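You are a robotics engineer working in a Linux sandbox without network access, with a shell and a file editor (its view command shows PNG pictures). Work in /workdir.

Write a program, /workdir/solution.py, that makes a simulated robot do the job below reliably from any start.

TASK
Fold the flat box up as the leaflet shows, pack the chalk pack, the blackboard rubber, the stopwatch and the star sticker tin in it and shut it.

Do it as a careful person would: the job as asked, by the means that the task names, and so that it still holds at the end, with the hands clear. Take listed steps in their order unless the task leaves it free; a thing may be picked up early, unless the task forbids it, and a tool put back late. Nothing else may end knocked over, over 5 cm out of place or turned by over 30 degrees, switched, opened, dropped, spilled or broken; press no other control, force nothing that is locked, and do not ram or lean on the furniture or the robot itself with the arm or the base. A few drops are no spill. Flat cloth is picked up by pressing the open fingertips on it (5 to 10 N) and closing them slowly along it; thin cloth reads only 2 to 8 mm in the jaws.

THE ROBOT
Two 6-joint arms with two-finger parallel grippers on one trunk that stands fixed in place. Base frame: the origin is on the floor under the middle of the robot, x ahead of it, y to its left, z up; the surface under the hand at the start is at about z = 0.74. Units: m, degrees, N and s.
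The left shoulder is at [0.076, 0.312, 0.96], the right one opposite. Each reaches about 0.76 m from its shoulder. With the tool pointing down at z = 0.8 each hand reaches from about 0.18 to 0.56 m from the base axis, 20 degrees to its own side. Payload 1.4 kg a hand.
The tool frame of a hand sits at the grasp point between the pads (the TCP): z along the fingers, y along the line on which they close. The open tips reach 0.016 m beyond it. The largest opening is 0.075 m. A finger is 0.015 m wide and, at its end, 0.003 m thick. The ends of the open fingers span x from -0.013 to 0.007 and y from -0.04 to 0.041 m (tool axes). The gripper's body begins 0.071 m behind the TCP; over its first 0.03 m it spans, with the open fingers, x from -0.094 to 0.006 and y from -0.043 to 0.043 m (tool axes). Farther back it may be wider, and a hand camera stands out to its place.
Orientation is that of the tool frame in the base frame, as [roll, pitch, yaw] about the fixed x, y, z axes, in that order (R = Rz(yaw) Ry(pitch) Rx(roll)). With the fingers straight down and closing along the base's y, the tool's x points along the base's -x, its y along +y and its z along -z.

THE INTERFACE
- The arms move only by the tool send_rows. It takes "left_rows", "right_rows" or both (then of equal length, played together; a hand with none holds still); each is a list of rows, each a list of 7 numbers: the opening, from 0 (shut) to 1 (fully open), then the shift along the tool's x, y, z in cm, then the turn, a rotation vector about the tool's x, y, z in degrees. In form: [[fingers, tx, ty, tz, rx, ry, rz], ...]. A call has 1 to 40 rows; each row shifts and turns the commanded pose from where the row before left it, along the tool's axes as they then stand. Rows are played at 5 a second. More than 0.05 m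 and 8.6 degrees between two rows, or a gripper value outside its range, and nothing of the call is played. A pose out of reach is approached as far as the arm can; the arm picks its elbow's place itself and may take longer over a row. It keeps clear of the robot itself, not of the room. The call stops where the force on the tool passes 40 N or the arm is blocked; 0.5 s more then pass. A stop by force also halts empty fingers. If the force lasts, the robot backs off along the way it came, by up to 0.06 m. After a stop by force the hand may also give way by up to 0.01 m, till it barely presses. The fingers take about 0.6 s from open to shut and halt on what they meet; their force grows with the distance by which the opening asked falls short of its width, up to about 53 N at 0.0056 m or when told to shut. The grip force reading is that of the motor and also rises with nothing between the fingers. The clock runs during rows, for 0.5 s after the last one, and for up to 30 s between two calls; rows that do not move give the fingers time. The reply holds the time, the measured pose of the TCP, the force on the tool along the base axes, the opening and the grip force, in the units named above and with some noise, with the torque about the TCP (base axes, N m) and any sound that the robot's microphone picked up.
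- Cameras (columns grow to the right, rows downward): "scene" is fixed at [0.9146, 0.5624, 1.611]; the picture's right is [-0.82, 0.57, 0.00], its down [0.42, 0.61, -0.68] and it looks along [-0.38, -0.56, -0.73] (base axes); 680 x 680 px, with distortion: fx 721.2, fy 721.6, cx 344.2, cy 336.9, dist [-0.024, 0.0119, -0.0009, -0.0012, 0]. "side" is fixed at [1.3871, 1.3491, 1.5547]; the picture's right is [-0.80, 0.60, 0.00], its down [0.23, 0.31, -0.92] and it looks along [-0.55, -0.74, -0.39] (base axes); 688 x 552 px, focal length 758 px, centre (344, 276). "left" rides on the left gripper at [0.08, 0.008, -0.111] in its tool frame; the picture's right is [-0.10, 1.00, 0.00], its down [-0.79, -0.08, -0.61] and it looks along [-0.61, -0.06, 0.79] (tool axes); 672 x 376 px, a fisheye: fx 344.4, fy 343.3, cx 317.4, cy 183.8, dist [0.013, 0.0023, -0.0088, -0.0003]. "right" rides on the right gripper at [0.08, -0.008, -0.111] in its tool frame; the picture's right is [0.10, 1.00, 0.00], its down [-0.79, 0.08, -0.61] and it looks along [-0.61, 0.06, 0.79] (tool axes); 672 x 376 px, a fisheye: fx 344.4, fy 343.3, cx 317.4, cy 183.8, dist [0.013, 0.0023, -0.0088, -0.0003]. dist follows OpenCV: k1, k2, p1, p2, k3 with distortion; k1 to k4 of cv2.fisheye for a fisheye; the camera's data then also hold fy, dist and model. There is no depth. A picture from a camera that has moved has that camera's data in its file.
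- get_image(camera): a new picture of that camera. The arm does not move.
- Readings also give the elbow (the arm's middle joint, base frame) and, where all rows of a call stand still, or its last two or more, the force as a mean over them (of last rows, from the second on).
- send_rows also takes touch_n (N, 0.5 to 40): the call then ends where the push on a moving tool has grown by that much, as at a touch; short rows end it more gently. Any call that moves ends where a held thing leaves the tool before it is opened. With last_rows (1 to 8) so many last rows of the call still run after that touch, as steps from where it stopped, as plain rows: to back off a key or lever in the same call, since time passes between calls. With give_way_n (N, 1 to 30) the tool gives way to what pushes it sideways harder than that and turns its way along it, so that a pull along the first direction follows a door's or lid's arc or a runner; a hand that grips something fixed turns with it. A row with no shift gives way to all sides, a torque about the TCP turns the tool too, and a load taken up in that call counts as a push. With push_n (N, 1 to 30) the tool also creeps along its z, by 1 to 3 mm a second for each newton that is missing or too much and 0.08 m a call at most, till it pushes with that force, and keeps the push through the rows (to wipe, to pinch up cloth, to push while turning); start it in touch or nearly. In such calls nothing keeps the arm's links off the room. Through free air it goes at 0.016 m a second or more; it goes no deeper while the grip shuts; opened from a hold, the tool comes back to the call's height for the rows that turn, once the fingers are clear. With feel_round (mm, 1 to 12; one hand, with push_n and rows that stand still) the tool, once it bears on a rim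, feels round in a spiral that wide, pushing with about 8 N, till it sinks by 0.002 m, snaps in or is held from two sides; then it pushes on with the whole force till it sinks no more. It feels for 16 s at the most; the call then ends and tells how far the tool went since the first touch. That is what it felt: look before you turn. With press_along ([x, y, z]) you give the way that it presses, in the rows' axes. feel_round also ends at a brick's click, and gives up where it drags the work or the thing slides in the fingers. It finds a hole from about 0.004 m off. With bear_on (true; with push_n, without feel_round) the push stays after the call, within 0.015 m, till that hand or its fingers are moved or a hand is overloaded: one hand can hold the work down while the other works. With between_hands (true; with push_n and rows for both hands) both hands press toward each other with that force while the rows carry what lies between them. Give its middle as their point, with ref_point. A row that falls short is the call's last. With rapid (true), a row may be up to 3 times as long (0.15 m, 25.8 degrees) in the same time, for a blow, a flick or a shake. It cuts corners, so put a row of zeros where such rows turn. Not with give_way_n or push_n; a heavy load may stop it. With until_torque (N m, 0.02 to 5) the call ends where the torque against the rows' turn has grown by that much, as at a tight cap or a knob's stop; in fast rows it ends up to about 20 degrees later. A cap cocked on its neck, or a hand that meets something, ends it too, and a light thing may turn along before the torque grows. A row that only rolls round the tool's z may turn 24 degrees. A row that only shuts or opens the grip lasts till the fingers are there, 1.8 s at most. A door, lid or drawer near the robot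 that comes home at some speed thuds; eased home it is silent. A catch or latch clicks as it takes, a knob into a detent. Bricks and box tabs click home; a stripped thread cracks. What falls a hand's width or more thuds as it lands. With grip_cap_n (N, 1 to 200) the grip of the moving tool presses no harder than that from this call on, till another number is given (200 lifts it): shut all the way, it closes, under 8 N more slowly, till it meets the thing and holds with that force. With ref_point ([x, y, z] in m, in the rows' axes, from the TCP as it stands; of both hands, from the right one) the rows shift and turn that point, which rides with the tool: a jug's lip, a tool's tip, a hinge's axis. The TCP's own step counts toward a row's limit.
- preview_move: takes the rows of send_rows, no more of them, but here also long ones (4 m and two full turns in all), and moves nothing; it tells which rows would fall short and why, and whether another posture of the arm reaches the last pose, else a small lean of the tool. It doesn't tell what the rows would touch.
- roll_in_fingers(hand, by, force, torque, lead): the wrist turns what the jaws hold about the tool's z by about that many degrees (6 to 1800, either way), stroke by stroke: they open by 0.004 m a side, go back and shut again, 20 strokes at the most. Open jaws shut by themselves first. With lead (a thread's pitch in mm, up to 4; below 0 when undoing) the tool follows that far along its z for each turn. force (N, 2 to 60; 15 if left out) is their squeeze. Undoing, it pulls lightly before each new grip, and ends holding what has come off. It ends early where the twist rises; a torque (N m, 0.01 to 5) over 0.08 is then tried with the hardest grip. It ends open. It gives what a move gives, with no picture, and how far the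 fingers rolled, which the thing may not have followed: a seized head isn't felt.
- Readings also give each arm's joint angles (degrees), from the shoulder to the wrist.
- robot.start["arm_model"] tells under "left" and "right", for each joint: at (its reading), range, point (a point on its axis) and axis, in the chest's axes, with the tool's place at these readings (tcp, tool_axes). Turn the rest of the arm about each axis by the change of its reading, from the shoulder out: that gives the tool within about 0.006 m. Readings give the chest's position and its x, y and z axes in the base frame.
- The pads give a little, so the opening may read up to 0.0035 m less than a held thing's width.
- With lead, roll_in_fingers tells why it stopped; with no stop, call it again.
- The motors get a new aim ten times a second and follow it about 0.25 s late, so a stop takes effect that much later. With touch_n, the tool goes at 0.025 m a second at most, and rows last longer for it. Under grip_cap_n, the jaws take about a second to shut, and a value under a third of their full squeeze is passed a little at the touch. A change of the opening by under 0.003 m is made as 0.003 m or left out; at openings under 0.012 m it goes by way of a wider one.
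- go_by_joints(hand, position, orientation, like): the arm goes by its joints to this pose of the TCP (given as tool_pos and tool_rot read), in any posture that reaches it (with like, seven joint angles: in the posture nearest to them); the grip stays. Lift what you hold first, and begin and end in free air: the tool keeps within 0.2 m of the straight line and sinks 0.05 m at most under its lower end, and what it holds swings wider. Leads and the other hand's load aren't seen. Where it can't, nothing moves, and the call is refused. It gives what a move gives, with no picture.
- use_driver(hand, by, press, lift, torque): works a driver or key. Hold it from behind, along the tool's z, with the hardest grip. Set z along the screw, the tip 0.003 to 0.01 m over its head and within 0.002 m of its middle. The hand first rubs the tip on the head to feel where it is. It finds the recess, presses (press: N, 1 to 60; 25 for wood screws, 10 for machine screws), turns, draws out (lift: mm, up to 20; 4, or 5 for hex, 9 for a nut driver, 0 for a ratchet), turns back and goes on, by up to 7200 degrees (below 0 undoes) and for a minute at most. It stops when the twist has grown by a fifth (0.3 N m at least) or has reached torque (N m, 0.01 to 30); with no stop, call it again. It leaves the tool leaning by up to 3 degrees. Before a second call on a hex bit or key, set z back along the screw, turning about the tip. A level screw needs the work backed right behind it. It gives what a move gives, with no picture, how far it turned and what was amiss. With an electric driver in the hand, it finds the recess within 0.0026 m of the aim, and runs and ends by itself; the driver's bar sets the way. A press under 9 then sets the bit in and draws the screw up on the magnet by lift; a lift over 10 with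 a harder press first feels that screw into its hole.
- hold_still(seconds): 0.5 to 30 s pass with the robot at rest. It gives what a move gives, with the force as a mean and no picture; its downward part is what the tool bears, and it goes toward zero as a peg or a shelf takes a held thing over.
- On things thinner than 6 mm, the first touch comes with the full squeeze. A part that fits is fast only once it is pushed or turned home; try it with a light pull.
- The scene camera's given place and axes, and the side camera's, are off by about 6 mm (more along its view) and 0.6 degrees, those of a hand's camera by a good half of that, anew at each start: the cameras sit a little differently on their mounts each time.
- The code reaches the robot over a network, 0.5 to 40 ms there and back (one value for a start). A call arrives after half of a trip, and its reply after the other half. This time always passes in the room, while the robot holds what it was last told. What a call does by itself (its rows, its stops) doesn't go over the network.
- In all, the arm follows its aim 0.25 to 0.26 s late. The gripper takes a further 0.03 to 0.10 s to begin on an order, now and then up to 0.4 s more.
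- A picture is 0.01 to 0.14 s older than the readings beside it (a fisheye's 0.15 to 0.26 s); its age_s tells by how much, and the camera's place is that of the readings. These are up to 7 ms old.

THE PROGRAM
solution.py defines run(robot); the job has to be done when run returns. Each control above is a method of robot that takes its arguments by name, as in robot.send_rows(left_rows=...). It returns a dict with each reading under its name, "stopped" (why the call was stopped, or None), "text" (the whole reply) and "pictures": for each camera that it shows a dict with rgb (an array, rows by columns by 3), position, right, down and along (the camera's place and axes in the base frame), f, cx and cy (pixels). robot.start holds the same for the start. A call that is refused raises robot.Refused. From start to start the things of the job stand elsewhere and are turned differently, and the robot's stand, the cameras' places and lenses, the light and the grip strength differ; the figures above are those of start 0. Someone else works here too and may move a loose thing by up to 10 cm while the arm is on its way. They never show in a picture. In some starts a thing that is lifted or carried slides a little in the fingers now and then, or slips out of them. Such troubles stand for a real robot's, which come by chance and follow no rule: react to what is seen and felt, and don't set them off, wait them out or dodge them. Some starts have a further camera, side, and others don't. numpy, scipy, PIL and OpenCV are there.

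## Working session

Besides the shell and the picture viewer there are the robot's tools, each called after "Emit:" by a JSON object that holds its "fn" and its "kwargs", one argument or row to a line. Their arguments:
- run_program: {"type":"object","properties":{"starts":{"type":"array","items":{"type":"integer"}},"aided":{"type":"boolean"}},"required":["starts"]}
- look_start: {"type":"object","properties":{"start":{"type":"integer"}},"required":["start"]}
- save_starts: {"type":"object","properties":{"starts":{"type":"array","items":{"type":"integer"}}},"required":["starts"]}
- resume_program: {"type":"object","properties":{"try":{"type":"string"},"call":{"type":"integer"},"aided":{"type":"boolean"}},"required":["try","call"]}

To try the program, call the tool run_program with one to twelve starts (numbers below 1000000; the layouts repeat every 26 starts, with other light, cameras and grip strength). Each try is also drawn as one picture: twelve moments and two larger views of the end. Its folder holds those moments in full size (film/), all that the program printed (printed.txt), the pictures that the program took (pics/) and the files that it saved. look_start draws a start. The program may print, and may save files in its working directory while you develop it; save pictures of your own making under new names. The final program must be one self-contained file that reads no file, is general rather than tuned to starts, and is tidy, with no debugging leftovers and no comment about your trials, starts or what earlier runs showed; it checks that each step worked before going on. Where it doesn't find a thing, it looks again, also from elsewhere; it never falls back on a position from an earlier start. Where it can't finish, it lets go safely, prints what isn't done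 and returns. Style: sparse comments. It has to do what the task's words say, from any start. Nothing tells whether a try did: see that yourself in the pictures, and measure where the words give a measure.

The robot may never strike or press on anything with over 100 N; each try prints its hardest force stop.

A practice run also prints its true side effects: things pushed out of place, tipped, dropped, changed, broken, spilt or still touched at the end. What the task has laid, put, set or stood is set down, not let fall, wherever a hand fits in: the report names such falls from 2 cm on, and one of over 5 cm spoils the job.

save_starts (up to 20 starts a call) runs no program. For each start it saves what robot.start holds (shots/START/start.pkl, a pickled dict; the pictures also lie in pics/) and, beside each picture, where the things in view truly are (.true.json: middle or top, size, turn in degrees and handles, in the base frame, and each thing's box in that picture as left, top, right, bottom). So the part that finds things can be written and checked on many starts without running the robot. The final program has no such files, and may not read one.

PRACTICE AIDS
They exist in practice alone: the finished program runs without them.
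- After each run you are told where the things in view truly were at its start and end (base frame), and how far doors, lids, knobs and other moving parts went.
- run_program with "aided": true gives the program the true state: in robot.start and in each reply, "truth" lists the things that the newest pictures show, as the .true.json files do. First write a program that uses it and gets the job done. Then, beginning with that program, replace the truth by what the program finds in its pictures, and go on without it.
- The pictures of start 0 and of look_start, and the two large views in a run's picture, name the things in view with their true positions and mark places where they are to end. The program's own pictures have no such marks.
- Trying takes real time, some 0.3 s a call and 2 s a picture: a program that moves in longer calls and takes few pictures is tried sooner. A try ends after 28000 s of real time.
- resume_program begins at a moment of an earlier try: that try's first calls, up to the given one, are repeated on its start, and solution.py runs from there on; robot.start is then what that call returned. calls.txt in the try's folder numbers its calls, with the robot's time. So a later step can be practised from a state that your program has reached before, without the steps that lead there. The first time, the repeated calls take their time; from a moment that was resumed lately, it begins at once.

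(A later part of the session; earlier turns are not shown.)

```bash
cd /workdir && cat fold.py
```

```text
# ---------------------------------------------------------------- handling the box

FRONT = ('front', 'top', 'inner', 'left front ear', 'right front ear')
SIDES_PLACE, EARS_PLACE, FRONT_PLACE = (0.39, -0.15, -129), (0.385, -0.12, -151), (0.39, -0.135, -143)
LOCKED = dict.fromkeys(FRONT + ('left side', 'right side'), (90, 0))
SPRUNG = {**LOCKED, 'front': (60, 15), 'inner': (40, 15), 'left front ear': (83, 8), 'right front ear': (83, 8)}
UNLOCKED = {**SPRUNG, 'front': (30, 15), 'inner': (0, 0)}
SET = 0.59  # share of its sharpest fold that a crease keeps after half a minute


def hand_of(name):
    return -1 if 'left' in name else 1


def swing(box):
    return box.angles['back'] + box.angles['lid']


def rising(degrees, out=X):
    """The way along a flap that has risen so far, and the normal of its inner face."""
    c, s = heading(degrees)[:2]
    return out * c + Z * s, Z * c - out * s


def tray_gap(tray, points):
    """How far the points keep from the tray and from what may stand on it."""
    return tray.distance(points).min(-1) - 0.02 * (tray.distance(points * [1, 1, 0] + TABLE * Z).min(-1) == 0)


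def bear(arm, spot):
    """Touch lightly first, so that the force acts from where the fingertip really is."""
    light = slack(spot).but(force=-5 * Z)
    arm.move(slack(spot).but(0.012 * Z), slack(spot), light, step=0.012, persist=1)
    here = arm.tip(spot.at)
    if here[2] > spot.p[2] + 0.02:
        raise Again('the fingertip has met something else')
    arm.move(light.but(p=here), spot.but(p=here))
    arm.busy = True


def lift_off(arm, height=0.07):
    aim, arm.busy = slack(arm.aim), False
    return [aim, aim.but(0.012 * Z), aim.but(height * Z)]


def take(arm, grip, press=0):
    arm.move(grip, step=0.012, grip_cap_n=200)
    arm.settle(0.007)
    arm.move(*widths(grip, *np.linspace(0.7 * grip.width / MM, 0, 4), 0), grip.but(width=0, force=-press * Z))
    arm.busy = True
    if arm.width < 0.0012:
        raise Again('the fingers are empty')


def let_go(arm, width=30, distance=0.055):
    aim, arm.busy = slack(arm.aim), False
    arm.move(aim, *widths(aim, 0.4 * width, 0.8 * width, width, width), backed(aim, distance, width=width * MM), persist=1)


class Handler(Station):
    def whims(self, count):
        """Some noise for a choice, so that a step that has failed is tried in another way."""
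        return self.chance.normal(0, 0.002 * min(self.goes['setback'], 3), count)

    def holder(self, arm, worker, spots, boxes, force):
        """The best way for a shut hand to press one of the spots while the other arm is at work, and its room."""
        leans = [(0, 0), *product((15, 30, 42), range(0, 360, 45))]
        turns = np.array([attitude(camera, *lean) for camera in range(0, 360, 30) for lean in leans])
        aims = [Aim(p, R, 0, -force * Z) for p in self.box.point([(*spot, 3) for spot in spots])
                for R in turns[inverse(arm.side, p - turns @ TIP, turns)[1] > 0] if self.table.support(p) > 0.008]
        if not aims:
            return None, -1
        room = margins(arm, [[aim] for aim in aims], self.around, worker)
        order = np.argsort([0.0003 * lean_of(aim) for aim in aims] - np.minimum(room, 0.025))[:400]
        aims = [aims[i] for i in order]
        room = margins(arm, [[aim, slack(aim).but(HOVER)] for aim in aims], boxes + self.around, worker)
        best = np.argmax(np.minimum(room, 0.025) - [0.0003 * lean_of(aim) for aim in aims])
        return aims[best], room[best]

    def teamwork(self, options, find_holder, most=3):
        """From options (arm, path, cost, details), the one that leaves most room with a holding hand beside it."""
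        room = np.zeros(len(options))
        for arm in self.arms:
            own = [i for i, option in enumerate(options) if option[0] is arm]
            if own:
                room[own] = np.minimum(margins(arm, [options[i][1] for i in own], self.around), 0.02)
        best, costs = (-np.inf, None), [option[2] for option in options] + self.whims(len(options))
        for i in np.argsort(costs - room)[:most]:
            (arm, path, _, details), cost = options[i], costs[i]
            if room[i] - cost > best[0]:
                hold, hold_room = find_holder(self.other(arm), Sweep(arm, path), path[-1].p)
                self.note(arm.name, room[i], hold_room, cost)
                best = max(best, (min(room[i], hold_room) - cost, (min(room[i], hold_room), arm, details, hold)), key=lambda b: b[0])
        return best[1]

    def front_grips(self):
        return [self.box.aim((x, -83, 24), attitude(camera, lean, 0), 36)
                for x, camera, lean in product(range(-75, 76, 25), (0, 180), (-45, -35, -20, 0, 20, 35, 45))]

    def front_holder(self, arm, worker, boxes=()):
        grips = self.front_grips()
        room = margins(arm, [[grip, backed(grip, 0.05)] for grip in grips], self.around, worker)
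        sweep = Sweep(arm, grips)
        own = np.min([sweep.gap_from(self.box, PALM)] + [sweep.gap_from(box, skip=FRONT) for box in [self.box, *boxes]], 0)
        room = np.minimum(room, np.where(own < 0.006, own - 0.02, own + 0.01))
        best = np.argmax(np.minimum(room, 0.025) - [1e-4 * lean_of(grip) for grip in grips])
        return grips[best], room[best]

    def clearance(self, box, origins):
        """Room for the box at each origin: off the tray and the leaflet, clear of the robot, and on the table."""
        moves = origins[:, None] - box.origin
        rim = edge_points(box)[::2] + moves
        spots = product((-75, 75), (-55, 55)) if box.angles['inner'] > 80 else product((-90, 110), (-95, 80))
        room = [tray_gap(self.tray, rim) - 0.012, self.table.distance(rim).min(1) - 0.015, rim[..., 0].min(1) - 0.165,
                self.table.support(box.point([(*spot, 0) for spot in spots]) + moves).min(1)]
        if self.kept_free:
            room.append(self.kept_free.distance(edge_points(box, ['base']) + moves).min(1))
        return np.min(room, 0)

    def drawback(self, box, origins, place):
        """What speaks against the box at each origin, reckoned like a lack of room."""
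        lack = np.maximum(0.008 - self.clearance(box, origins), 0)
        astray = np.linalg.norm(origins[:, :2] - place[:2], axis=1)
        return 0.002 * ((astray / 0.03) ** 2 + (wrap(box.yaw - place[2]) / 9) ** 2 + (lack / 0.003) ** 2)

    def room_at(self, box, step):
        here, self.box = self.box, box
        room = next(step())
        self.box = here
        return min(room, 0.01) + 2 * min(room, 0)

    def better_place(self, step, place, snags):
        """Where, near the place that suits the step, the box should go first, if anywhere."""
        origins = table_grid(np.array(place[:2]) - [0.1, 0.16], (21, 27), 0.01).reshape(-1, 3)
        boxes = [self.box.at(origins[0], place[2] + change) for change in range(-30, 31, 3)]
        costs = np.array([self.drawback(box, origins, place) for box in boxes]) + 0.004
        luck = np.argsort(costs.ravel() - 0.005 * self.chance.gumbel(size=costs.size))
        best = self.room_at(self.box, step) - self.drawback(self.box, self.box.origin[None], place)[0] - 0.003 * snags, None
        for k, i in zip(*np.unravel_index([costs.argmin(), *luck[:30]], costs.shape)):
            box = self.box.at(origins[i], boxes[k].yaw)
            step_size = np.hypot(np.linalg.norm(box.origin - self.box.origin) / 0.014, wrap(box.yaw - self.box.yaw) / 5)
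            if 0.01 - costs[k, i] > best[0] + 0.002 and step_size > 1:
                best = max(best, (self.room_at(box, step) - costs[k, i], box), key=lambda b: b[0])
        return best[1]

    def drag(self, goal):
        """Slide the flat blank a stretch toward the goal under both hands' fingertips."""
        box = self.box
        share = min(1, 0.1 / np.linalg.norm(goal.origin - box.origin), 15 / max(abs(wrap(goal.yaw - box.yaw)), 1))
        stages = [between(box, goal, share * t / 0.8) for t in np.linspace(0, 1, 9)]
        options = {arm: [] for arm in self.arms}
        spots = [*product((-70, 0, 70), (-160, -110, -50, 10, 60, 110, 170, 230)), *product((-125, 125), (-110, 0, 110, 230))]
        for arm, spot in product(self.arms, spots):
            points = np.array([stage.point((*spot, 3)) for stage in stages])
            if self.table.support(points).min() > 0.015:
                pull = 3.5 * unit(points[-1] - points[0]) - 10 * Z
                turns = [natural(arm, points[4], lean, twist) for lean, twist in product((0, 15, 30, 42), (-70, 0, 70))]
                paths = [[Aim(p, R, 0, pull) for p in points] for R in turns]
                room = margins(arm, [path[::4] + [slack(path[0]).but(HOVER)] for path in paths], self.around)
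                score = np.minimum(room, 0.02) - [0.0003 * lean_of(path[0]) for path in paths] + self.whims(len(paths))
                options[arm] += [(score[i], paths[i], Sweep(arm, paths[i][::8])) for i in np.argsort(-score)[:2] if room[i] > 0]

        def merit(pair):
            (ours, left, sweep), (theirs, right, other) = pair
            middle = (left[0].p + right[0].p) / 2 - box.point((0, 70, 0))
            spread = min(np.linalg.norm(left[0].p - right[0].p), 0.35) - np.linalg.norm(middle)
            return min(ours, theirs, sweep.gap_to(other).min() - 0.01) + 0.04 * spread

        pair = max(product(*options.values()), key=merit, default=None)
        if not pair:
            raise Again('no room for the arms')
        paths = {arm: path for arm, (_, path, _) in zip(self.arms, pair)}
        self.approach({arm: slack(path[0]).but(HOVER) for arm, path in paths.items()})
        for arm, path in paths.items():
            bear(arm, path[0].but(force=-10 * Z))
        self.box = between(box, goal, share)
        self.bot.move({arm: [aim.but(arm.aim.p - path[0].p) for aim in path] for arm, path in paths.items()}, step=0.008)
        self.bot.move({arm: lift_off(arm) for arm in self.arms})

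    def wall_grips(self):
        if self.box.angles['inner'] > 80:
            return self.front_grips()
        grips = []
        for name in ('left side', 'right side'):
            s = hand_of(name)
            for y, flip, lean in product((-25, 0, 25), (-1, 1), (-30, -15, 0, 15, 30)):
                R = turn(Z, lean) @ np.column_stack([s * flip * Y, -flip * Z, -s * X])
                if self.box.angles[name] > 25:
                    grips.append(self.box.aim((s * 128, y, MID), R, 40, name=name))
        return grips

    def haul(self, arm, goal):
        """Take the box, held by a wall, as far toward the goal as the arm has room."""
        grip = slack(arm.aim)
        stages = [between(self.box, goal, t) for t in np.linspace(0, 1, 9)]
        path = [carried(grip, self.box, stage).but(0.004 * Z) for stage in stages]
        room = margins(arm, [[aim] for aim in path], self.around, Sweep(self.other(arm), [self.other(arm).aim]))
        end = max(np.cumprod(room > min(room[0], 0.003) - 0.003).sum() - 1, 0)
        self.box = stages[end]
        arm.move(*path[:end + 1], path[end].but(-0.004 * Z), path[end].but(-0.004 * Z, force=-6 * Z))

    def carry(self, goal):
        stages = [between(self.box, goal, t) for t in np.linspace(0, 1, 5)]
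        grips, best = self.wall_grips(), (-np.inf, None, None)
        skip = FRONT if self.box.angles['inner'] > 80 else family('left side') + family('right side')
        for arm in self.arms:
            room = margins(arm, [[aim] for grip in grips for aim in [backed(grip, 0.05)] + [carried(grip, self.box, stage) for stage in stages]],
                           self.around).reshape(len(grips), -1)
            sweep = Sweep(arm, grips)
            room[:, 0] = np.min([room[:, 0], sweep.gap_from(self.box, skip=skip) - 0.004, sweep.gap_from(self.box, PALM) - 0.004], 0)
            score = np.clip(np.minimum.accumulate(room, 1), -0.005, 0.012).sum(1) - [2e-4 * lean_of(grip) for grip in grips]
            best = max(best, (score.max(), arm, grips[score.argmax()]), key=lambda b: b[0])
        _, arm, grip = best
        self.approach({arm: backed(grip, 0.05), self.other(arm): parking(self.other(arm))[0]})
        take(arm, grip)
        self.haul(arm, goal)
        let_go(arm)

    def free_hands(self):
        """Let go of whatever the hands hold or press and draw them back, the upper one first."""
        for arm in sorted(self.arms, key=lambda arm: -arm.tip()[2]):
            arm.relax()
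            if arm.busy or arm.tip()[2] < 0.89 or self.box.distance(arm.tip()) < 0.04:
                arm.aim = arm.aim.but(p=arm.tip(arm.aim.at), force=np.zeros(3))
                with suppress(Again):
                    let_go(arm, max(arm.width / MM + 12, arm.aim.width / MM), 0.045)
                with suppress(Again):
                    arm.move(Aim(arm.tip() + Z * np.clip(0.86 - arm.tip()[2], 0.02, 0.07), arm.aim.R, SPAN), persist=1)

    def achieve(self, what, step, done, place, tries=4):
        """Repeat a step till the pictures show it done. A step first yields the room that its plan leaves, then acts."""
        moves = snags = self.goes['setback'] = 0
        while not done(self.box.angles):
            if tries == 0:
                raise GiveUp(what)
            try:
                goal = moves < 7 and swing(self.box) < 120 and self.better_place(step, place, snags)
                if goal:
                    moves, snags = moves + 1, 0
                    (self.carry if self.wall_grips() else self.drag)(goal)
                else:
                    tries -= 1
                    for room in step():
                        if room < -0.008:
                            raise Again('no room for the arms')
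                    self.goes['setback'] += 1
            except Again as reason:
                self.note(reason)
                self.goes['setback'] += 1
                snags += 1
                self.free_hands()
            self.look()


# ---------------------------------------------------------------- sides, ears and front wall


class Folder(Handler):
    def lift_blank(self):
        """Pin the left side, get the blank up by its right edge, and so start both side creases."""
        box, push = self.box, 11 + 2 * (self.goes['lift'] % 3)

        def plan(camera, y):
            def outer(p, lean, force=(0, 0, 0), width=75):
                R = turn(Y, lean) @ attitude(camera)
                return box.aim(p, R, width, force, at=TIP + np.sign(R[0, 1]) * Y * width / 2 * MM)

            def rim(angle, radius=252.3, over=0):
                return np.array([-101.5, y, MID]) + np.array([radius, over]) @ rising(angle)

            def hooked(angle, width=75):
                lean, depth = np.interp(angle, [6, 58], [25, 32]), np.interp(angle, [6, 58], [24, 32])
                return outer(rim(angle, over=-1.5) - depth * rising(90 - lean)[0], lean, width=width)

            butt = [outer((159, y, z), 3.5) for z in (60, 12, 4, 0)]
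            butt += [outer((x, y, 0), 3.5, (-push * share, 0, -4)) for x, share in ((158, 0), (156, 0.2), (154, 0.4), (152, 0.7), (151, 1))]
            flick = [outer(rim(a, over=-1.5), 3.5 - min(0.7 * a, 23), np.array([-push, 1.5]) @ rising(a))
                     for a in (2, 6, 12, 19, 26, 33, 38)]
            flick += [outer(rim(38, 268), -17), outer(rim(27, 274), 0)]
            hook = [outer(p, 25) for p in ((175, y, 50), (170, y, 7), (140, y, 5))] + [hooked(a) for a in range(6, 59, 4)]
            hook += [hooked(58, width) for width in (65, 52, 39, 26, 13, 0, 0)]
            lower = []
            for tilt in np.linspace(58, 0, 13):
                flap = 58 + (58 - tilt) * 0.45
                p = rim(tilt, 203) + 17 * rising(flap)[0]
                lower.append(box.aim(p, turn(Y, 90 - flap) @ attitude(camera)))
            return butt, flick, hook, lower

        options = []
        for camera, y in product((90, -90), (-25, 0, 25, 50)):
            parts = plan(camera, y)
            path = [parts[0][0], parts[0][-1], parts[1][3], parts[1][6], *parts[2][1:16:4], parts[3][0], parts[3][-1]]
            options.append((self.right, path, 5e-5 * abs(y - 25), parts))
        tilted = [box.folded({'left side': a}).resting_on('left side') for a in (30, 60)]

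        def in_line(arm, worker, push):
            return self.holder(arm, worker, [(-124, box.local(push)[1] + y) for y in (-10, 5)], tilted, 22)

        room, _, parts, pin = self.teamwork(options, in_line)
        yield room
        butt, flick, hook, lower = parts
        started = box.angles['left side'] > 9
        self.approach({self.left: slack(pin).but(HOVER), self.right: hook[0] if started else butt[0]})
        bear(self.left, pin)
        self.expect({'left side': (27, 16), 'right side': (42, 22)})
        self.goes['lift'] += 1
        if not started:
            self.right.move(*butt, step=0.012)
            self.right.move(*flick, step=0.045, degrees=8)
        self.right.move(*hook)
        self.right.busy = True
        off = lift_off(self.left)
        self.left.move(*off[:2], off[1].but(box.R @ [-0.025, -0.04, 0.07]))
        self.right.move(*lower, lower[-1].but(force=-8 * Z))
        self.bot.wait(3)
        let_go(self.right, 36)

    def fold_side(self, name):
        """Push a side over almost flat and hold it there, so that it springs back to upright."""
        box, s, start = self.box, hand_of(name), self.box.angles[name]
        low, press = max(start - 22, 15), 19 + 2 * self.goes[name]

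        def plan(camera, y, tilt):
            def at(angle, force=0):
                lean = np.interp(angle, [30, 75, 110], [35, 10, 0])
                along, inward = rising(angle, s * X)
                finger = rising(max(angle, 90 - lean), s * X)
                depth, off = np.interp(angle, [90, 130], [13, 9]), np.interp(angle, [90, 120, 150], [5, 3.5, 2.5])
                p = np.array([s * 101.5, y, MID]) + 49.3 * along - np.array([depth, off]) @ finger
                return box.aim(p, turn(Y, s * lean) @ attitude(camera, tilt, -90), 0, force * inward)
            return at

        options = []
        for arm, camera, y, tilt in product(self.arms, (90, -90), (-45, 0, 45), (0, 12, 24)):
            at = plan(camera, y, tilt)
            path = [at(low).but(box.R @ X * s * 0.015 + 0.05 * Z), at(low), at(75, 3), at(110, 6), at(150, press)]
            options.append((arm, path, 1e-4 * abs(y) + 4e-4 * tilt, at))
        boxes = [box.folded({name: a}) for a in (start, 80, 120, 150)]

        def in_line(arm, worker, push):
            spots = [(-s * x, box.local(push)[1] + y) for x, y in product((25, 50, 75), (-25, 0, 25))]
            return self.holder(arm, worker, spots, boxes, 22)

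        room, arm, at, hold = self.teamwork(options, in_line, 5)
        yield room
        beside = at(low).but(box.R @ X * s * 0.015)
        self.approach({arm: beside.but(0.06 * Z), self.other(arm): slack(hold).but(HOVER)})
        bear(self.other(arm), hold)
        self.expect({name: (start, 35)})
        arm.move(beside)
        arm.settle()
        arm.move(*[at(a, np.interp(a, [start, 135], [0, 7])) for a in np.linspace(low, 135, 14)])
        self.goes[name] += 1
        ears = family(name)[1:]
        self.expect({name: (90, 20), **dict.fromkeys(ears, (-30, 20))}, {name: (35, 15), **dict.fromkeys(ears, (0, 0))})
        for force in np.linspace(10, press, 4):
            arm.move(at(150, force))
            self.bot.wait(1)
        self.bot.wait(30)
        beside = at(90).but(box.R @ X * s * 0.012)
        arm.move(*[at(a) for a in np.linspace(150, 90, 7)], beside, beside.but(0.05 * Z))
        self.other(arm).move(*lift_off(self.other(arm)))

    def fold_ear(self, name, top):
        """Take an ear by its faces from above and roll the wrist."""
        s, way, now = hand_of(name), 1 if 'back' in name else -1, self.box.angles[name]
        box = self.box.folded({PANELS[name][0]: 92})

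        def plan(flip, slant):
            R = turn(Z, s * way * slant) @ np.column_stack([flip * way * Y, np.cross(-s * X, flip * way * Y), -s * X])
            p = (s * 133, way * (126 if flip > 0 else 113 - 0.4 * min(slant, 0)), MID)
            return lambda angle, width=0: box.folded({name: angle}).aim(p, R, width, name=name)

        options = []
        grips = [(1, 0), (1, 14), (1, 24), (-1, 0), (-1, 14), (-1, -14)]
        for arm, (flip, slant), ahead, end in product(self.arms, grips, (0, 15, 30), (top, 110)):
            at, start = plan(flip, slant), now + ahead
            if start < end - 30 and (end == top or now < 45):
                path = [at(start, 68).but(0.04 * Z), at(start, 68)] + [at(a) for a in np.linspace(start, end, 5)]
                options.append((arm, path, 2e-4 * (ahead + abs(slant)) + 4e-4 * (top - end), (at, start, end)))
        spots = list(product((-65, 0, 65), (-165, -115, -45, 45, 112, 170, 240)))
        boxes = [box.folded({name: a}) for a in (0, 45, 90, 135)]
        room, arm, (at, start, end), hold = self.teamwork(options, lambda arm, worker, _: self.holder(arm, worker, spots, boxes, 11))
        yield room
        self.approach({arm: at(start, 68).but(0.04 * Z), self.other(arm): slack(hold).but(HOVER)})
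        bear(self.other(arm), hold)
        self.expect({name: (now, 30)})
        take(arm, at(start, 68))
        self.expect({name: (SET * end, 60)})
        arm.move(*[at(a) for a in np.linspace(start, end, 15)])
        self.bot.wait(25 * (end == top))
        arm.move(*[at(a) for a in np.linspace(end, SET * end, 9)])
        let_go(arm)
        self.other(arm).move(*lift_off(self.other(arm)))

    def start_front(self, tilt=52):
        """Pin the front wall and tip the box toward it by its right side, so that a finger gets under the wall later."""
        box, options = self.box, []
        for camera, lean, y in product((-90, 90), (0, 15, 25), (0, 20)):
            grip = box.aim((101.5, y, 26), attitude(camera, lean, 90), 40)
            path = [about(grip.but(width=0), box.point((0, -86.5, MID)), box.R @ X, a) for a in np.linspace(0, tilt, 11)]
            options.append((self.right, [grip.but(HOVER)] + path[::2], 2e-4 * (25 - lean), (grip, path)))
        spots = [(x, -116) for x in (-50, -20, 10)]
        boxes = [box.folded({'front': a}).resting_on('front') for a in (0, tilt)]
        room, _, (grip, path), pin = self.teamwork(options, lambda arm, worker, _: self.holder(arm, worker, spots, boxes, 20))
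        yield room
        self.approach({self.right: grip.but(HOVER), self.left: slack(pin).but(HOVER)})
        bear(self.left, pin)
        take(self.right, grip)
        self.expect({'front': (22, 12)})
        self.right.move(*path)
        self.bot.wait(3)
        self.right.move(*path[:3:-1])
        off = lift_off(self.left, 0.02)
        self.left.move(*off, off[-1].but(box.R @ [0, -0.04, 0.05]))
        self.right.move(*path[3::-1])
        let_go(self.right)

    def fold_front(self):
        """Raise the front wall, roll it over the ears between the open fingers, and pinch its tabs into their slots."""
        box, start = self.box, self.box.angles['front']

        def plan(camera, first_x, first_tilt):
            def finger(which, y, z, lean, width, force=(0, 0), x=-40, tilt=0):
                R = turn(X, lean) @ attitude(camera, tilt, 180)
                return box.aim((x, y, z), R, width, (0, *force), at=TIP + which * np.sign(R[1, 1]) * Y * width / 2 * MM)

            def raising(angle):
                lean = np.interp(angle, [50, 90], [28, 20])
                along, inward = rising(angle, -Y)
                p = [0, -86.5, MID] + 104 * along - np.array([16, 4]) @ rising(max(angle, 90 - lean), -Y)
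                x, tilt = np.interp(angle, [45, 90], [first_x, -40]), np.interp(angle, [45, 90], [first_tilt, 0])
                return finger(1, *p[1:], lean, np.interp(angle, [30, 70], [0, 62]), 3 * inward[1:], x, tilt)

            def rolling(angle):
                (c, s), (half_c, half_s) = heading(angle)[:2], heading(angle / 2)[:2]
                y, z = -86.5 + 6.8 * half_s + 36 * s - 4 * c, 50.6 + 6.8 * half_c + 36 * c + 2 * s
                lean, force = np.interp(angle, [90, 140, 180], [20, 6, 0]), np.interp(angle, [0, 30, 100, 180], [4, 7, 7, 0])
                width = (y + 89) / heading(lean)[0] + np.interp(angle, [60, 100], [25, 0]) if angle > 60 else 62
                return finger(1, y, z, lean, min(width, 62), (force * max(c, 0), -force * s))

            up = [raising(a) for a in range(15, 91, 5) if a > start - 25]
            down = [slack(up[0]).but(box.R @ [0, -0.025, z]) for z in (0.05, 0)]
            low = [finger(1, -62, 20, 0, 30)] + [finger(1, -60, z, 0, 32) for z in (12, 6)]
            return down, up, [rolling(a) for a in range(10, 151, 10)], low, lambda width, push=3: finger(-1, max(-88.5, -83.5 - width / 2), 6, 0, width, (0, -push))

        options = []
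        for camera in (0, 180):
            top_room = self.wall_top(plan(camera, 0, 0)[-1](0))[1]
            for x, tilt in product((-40, -60), (0, 15)):
                down, up, over, low, pinch = parts = plan(camera, x, tilt)
                path = down + [up[0], up[len(up) // 2], up[-1]] + over[::4] + low[-1:]
                options.append((self.left, path, 3e-4 * tilt - 2 * min(top_room, 0.01), (parts, top_room)))
        spots = list(product((-30, 0, 30, 65), (0, 25, 50)))
        room, arm, (parts, top_room), hold = self.teamwork(options, lambda arm, worker, _: self.holder(arm, worker, spots, [box], 20))
        yield min(room, top_room)
        down, up, over, low, pinch = parts
        self.approach({arm: down[0], self.right: slack(hold).but(HOVER)})
        bear(self.right, hold)
        arm.move(*down)
        self.goes['front'] += 1
        clicks = self.bot.clicks
        self.expect(SPRUNG, UNLOCKED)
        arm.follow(*up, stride=3, degrees=8, persist=2)
        arm.follow(*over, degrees=8, persist=2)
        arm.relax()
        arm.move(*low, step=0.005, persist=2)
        for width in (21, 18, 18, 18):
            if box.local(arm.tip())[2] > 9:
                arm.move(*[pinch(width)] * 3, *[pinch(width + 11, 7)] * 4, persist=3)
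        arm.move(*[pinch(width) for width in (21, 21, 16, 16, 12, 12)], persist=3)
        self.seat_tabs(pinch, lambda: self.bot.clicks >= clicks + 2)
        arm.aim = Aim(arm.tip(), arm.aim.R)
        let_go(arm, 66, 0.08)
        self.right.move(*lift_off(self.right, 0.04 if self.right.aim.p[2] > TABLE + 0.03 else 0.08))

    def seat_tabs(self, pinch, clicked):
        """Pinch the double wall flat; if its tabs don't click in, press on its top and loosen the pinch."""
        left, right = self.arms
        left.busy = True
        self.expect(LOCKED, SPRUNG, UNLOCKED)
        for force in (0, 18, 24, 29, 33):
            for _ in range(4):
                left.move(*[pinch(0)] * 5, persist=3)
                if left.width < 0.0105:
                    break
                left.move(*[pinch(left.width / MM + 5, 6)] * 3, persist=3)
            if left.width < 0.005:
                raise Again('the front wall is not between the fingers')
            if force == 18:
                right.move(*lift_off(right, 0.085))
                self.box = self.box.at(self.box.point((0, self.box.local(left.tip())[1] + 84.5, 0)), self.box.yaw)
                (beside, above, top), _ = self.wall_top(left.aim)
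                self.go({right: beside})
                right.move(above)
                right.settle()
                bear(right, top.but(force=-8 * Z))
            if force:
                if self.box.local(right.tip())[2] < 35:
                    raise Again('the fingertip has slid off the front wall')
                with suppress(Short):
                    right.move(right.aim.but(force=-force * Z), persist=2)
            if not clicked():
                left.move(*[pinch(12.5)] * 5, persist=3)
            if clicked():
                break

    def wall_top(self, pinch):
        """The right hand's best way to the top of the front wall that the left hand pinches, and its room."""
        choices = list(product((90, 270), range(-45, 46, 15), (6, 12, 18, 24), (0, -25, 25)))
        tops = [self.box.aim((82, -83, 53), attitude(camera + skew, *lean), 0, -28 * Z) for camera, skew, *lean in choices]
        ways = [[slack(top).but(self.box.R @ [0.025, 0, 0.04]), slack(top).but(0.02 * Z), top] for top in tops]
        gap = Sweep(self.right, sum(ways, [])).gap_to(Sweep(self.left, [pinch])).reshape(len(ways), -1).min(1)
        room = np.minimum(margins(self.right, ways) + 0.006, gap)
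        best = np.argmax(np.minimum(room, 0.016) - [1e-4 * (abs(skew) + abs(toward) + 2 * lean) for _, skew, lean, toward in choices])
        return ways[best], room[best]

    def walls(self):
        self.achieve('lifting the blank', self.lift_blank, lambda now: now['left side'] > 18 and now['right side'] > 25,
                     SIDES_PLACE, 6)
        for name in ('right side', 'left side'):
            self.achieve(f'folding up the {name}', lambda: self.fold_side(name), lambda now: now[name] > 86.5, SIDES_PLACE)
        for end, top, enough in (('front', 140, 74), ('back', 153, 85)):
            for name in (f'right {end} ear', f'left {end} ear'):
                self.achieve(f'folding in the {name}', lambda: self.fold_ear(name, top), lambda now: now[name] > enough,
                             EARS_PLACE, 6)
        self.achieve('starting the front wall', self.start_front, lambda now: now['front'] > 15, FRONT_PLACE)
        self.achieve('locking the front wall', self.fold_front,
                     lambda now: now['inner'] > 62 and self.bot.clicks > 1 or now['inner'] > 86 and self.goes['front'] > 2, FRONT_PLACE)
        self.box = self.box.folded(dict.fromkeys(LOCKED, 90))
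```

View /workdir/runs/092_start58/film.png

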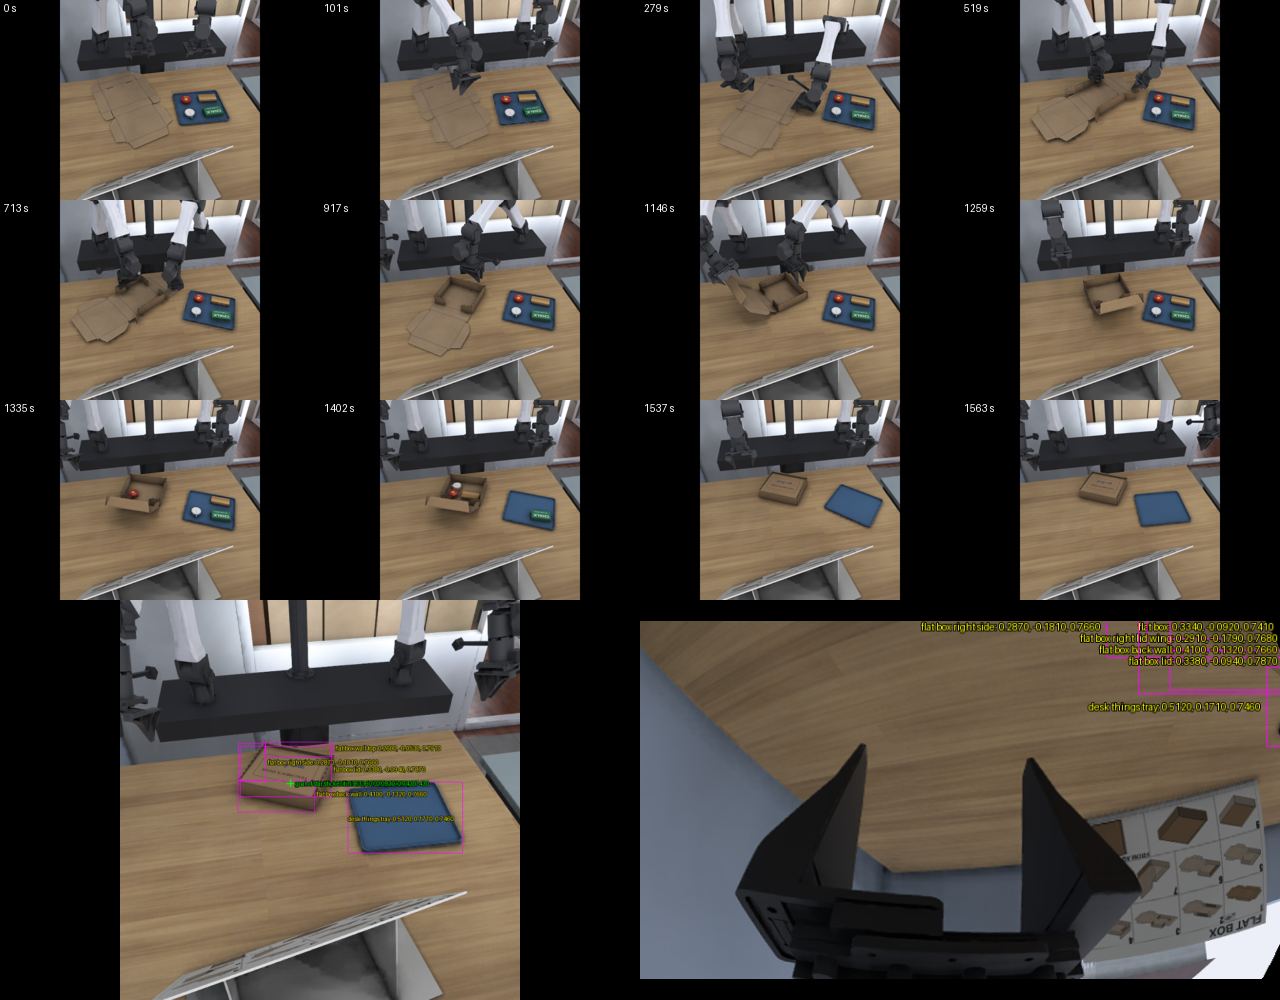

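```bash
cd /workdir && mkdir -p bak/092 && cp core.py plan.py sight.py job.py fold.py lid.py pack.py main.py bak/092/ && cat f.sh g.sh && for r in runs/092_*; do echo $r; grep -E '^    [a-zA-Z]' $r/moves.txt | grep -vE '^    (left|right) -?[0-9]|^    (chalk|black|stopw|star)[a-z ]* [0-9.]+$' | cut -c1-200; grep -E 'STOP|thud' $r/moves.txt | cut -c1-220; done
```

```text
#!/bin/bash
# f.sh RUN 'from-regex' N : filtered moves;  f.sh RUN : outline only
F=/workdir/runs/$1/moves.txt
if [ -z "$2" ]; then grep -v -E '^  \. |^    (left|right) [-0-9]|^    (star|stop|black|chalk)[a-z ]+ 0\.' $F | cut -c1-${W:-170}
else sed -n "/$2/,\$p" $F | head -${3:-40} | sed -E 's/ (LB|RB|F|I|Lw|Rw)=(8[6-9]|9[0-9])//g; s/ T[0-9]+//' | cut -c1-${W:-170}; fi
#!/bin/bash
grep -v -E '^    (left|right) [-0-9]' /workdir/runs/$1/moves.txt | sed -n "/$2/,\$p" | head -${3:-30} | sed -E 's/ (LB|RB|F|I|Lw|Rw)=(8[6-9]|9[0-9])//g; s/ T[0-9]+//; s/^  \. //' | cut -c1-${W:-150}
runs/092_start53
    tray 26 -58 209 -33
    tray 27 -9 24 -6
    right hand : row 1 (row 1:  meet the other arm [('(54,65,57,30,83,-13)', 63, 2)] ['(6,-2,114,47,88,4)', '(54,65,57,30,83,-13)']
    star sticker tin 16 28
    stopwatch 14 10
    blackboard rubber 11 19
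    chalk pack 12 19
    tray 37 54 -210 40
  . #648 d(6,5)-1 F=90 I=89 T70 |l (-39,-89,7) F(0,0,0) w12 |r (33,25,4) F(0,0,3) w0 STOP 6 (left hand): the held thing left the tool; 
runs/092_start58
    tray 23 -4 58 -12
    right hand : row 1 (row 1:  meet the other arm [('(57,72,42,57,118,69)', 33, -7)] ['(5,-1,113,50,92,2)', '(56,68,49,52,118,67)']
    tray 26 17 5 -15
    star sticker tin 16 28
    stopwatch 13 19
    blackboard rubber 14 10
    tray 71 -25 33 -17
    chalk pack 11 10
    tray 31 8 -79 39
  . #625 d(1,-6)+1 F=90 I=76 T97 |l (-39,-88,2) F(1,2,1) w32 |r (33,25,5) F(0,2,4) w0 STOP 7 (left hand): the force on the tool passed i
  . #629 d(1,-4)+0 F=90 I=89 T70 |l (-41,-89,2) F(-1,1,0) w12 |r (33,26,5) F(0,0,4) w0 STOP 6 (left hand): the held thing left the tool; 
runs/092_start59
    star sticker tin 17 28
    stopwatch 13 10
    tray 49 -39 17 -28
    blackboard rubber 10 0
    chalk pack 11 0
    tray 66 24 -28 28
  . #577 d(-10,13)-1 F=90 I=89 T70 |l (-43,-88,1)e(-3,0,-5) F(0,-1,0) w11 |r (31,25,6) F(1,0,5) w0 STOP 6 (left hand): the held thing left the tool; 
runs/092_start61
    tray 20 79 -8 -13
    the box has moved
    the box has moved
    tray 16 -123 31 20
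    star sticker tin 17 28
    stopwatch 15 10
    tray 13 75 -3 -47
    blackboard rubber 10 28
    chalk pack 12 10
    tray 25 -9 -34 34
  . #491 d(-15,1)+1 F=90 I=89 T70 |l (-41,-86,4) F(0,1,0) w10 |r (68,1,8) F(0,0,2) w0 STOP 6 (left hand): the held thing left the tool; 
runs/092_start62
    tray 21 37 68 -12
    star sticker tin 16 28
    stopwatch 13 0
    blackboard rubber 14 10
    chalk pack 11 19
    tray 36 -48 -75 12
runs/092_start74
    tray 25 39 68 24
    star sticker tin 16 28
    stopwatch 12 0
    blackboard rubber 14 10
    chalk pack 10 0
    stopped in row 6 (left hand): the held thing left the tool; the commanded pose is now the measured one
    chalk pack 10 0
    tray 64 -36 -60 -23
  . #611 d(-9,5)+0 F=90 I=89 T70 |l (-39,-89,6) F(0,0,0) w11 |r (34,0,3) F(0,1,3) w0 STOP 6 (left hand): the held thing left the tool; 
  . #1032 d(-6,7)+1 |l (-382,-99,82) F(1,0,-2) w25 STOP 6 (left hand): the held thing left the tool; 
runs/092_start76
    tray 20 -4 58 -12
    stopped in row 4 (left hand): the arm was blocked (hand on something outside); the commanded pose is now the measured one
    star sticker tin 17 28
    stopwatch 15 0
    blackboard rubber 13 10
    chalk pack 10 0
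    tray 71 4 -38 12
  . #255 d(7,4)-1 |l (-48,67,3) F(0,-1,3) w0 STOP 4 (left hand): the arm was blocked (hand on s
  . #631 d(4,6)-1 F=90 I=90 T79 |l (-40,-91,2)e(0,-2,-4) F(1,0,0) w12 |r (31,24,5) F(0,1,4) w0 STOP 6 (left hand): the held thing left the tool; 
runs/092_start89
    tray 71 12 116 25
    star sticker tin 17 28
    stopwatch 14 10
    stopped in row 3 (left hand): the held thing left the tool; the commanded pose is now the measured one
    stopwatch 14 10
    blackboard rubber 14 10
    chalk pack 11 19
    tray 71 -7 -108 -22
  . #550 d(-3,-11)+1 F=90 I=90 T80 |l (-40,-89,3) F(-1,1,-1) w12 |r (31,-3,4) F(1,1,2) w0 STOP 6 (left hand): the held thing left the tool; 
  . #934 d(-7,-10)+3 |l (-267,28,17) F(0,0,-1) w49 STOP 3 (left hand): the held thing left the tool; 
```

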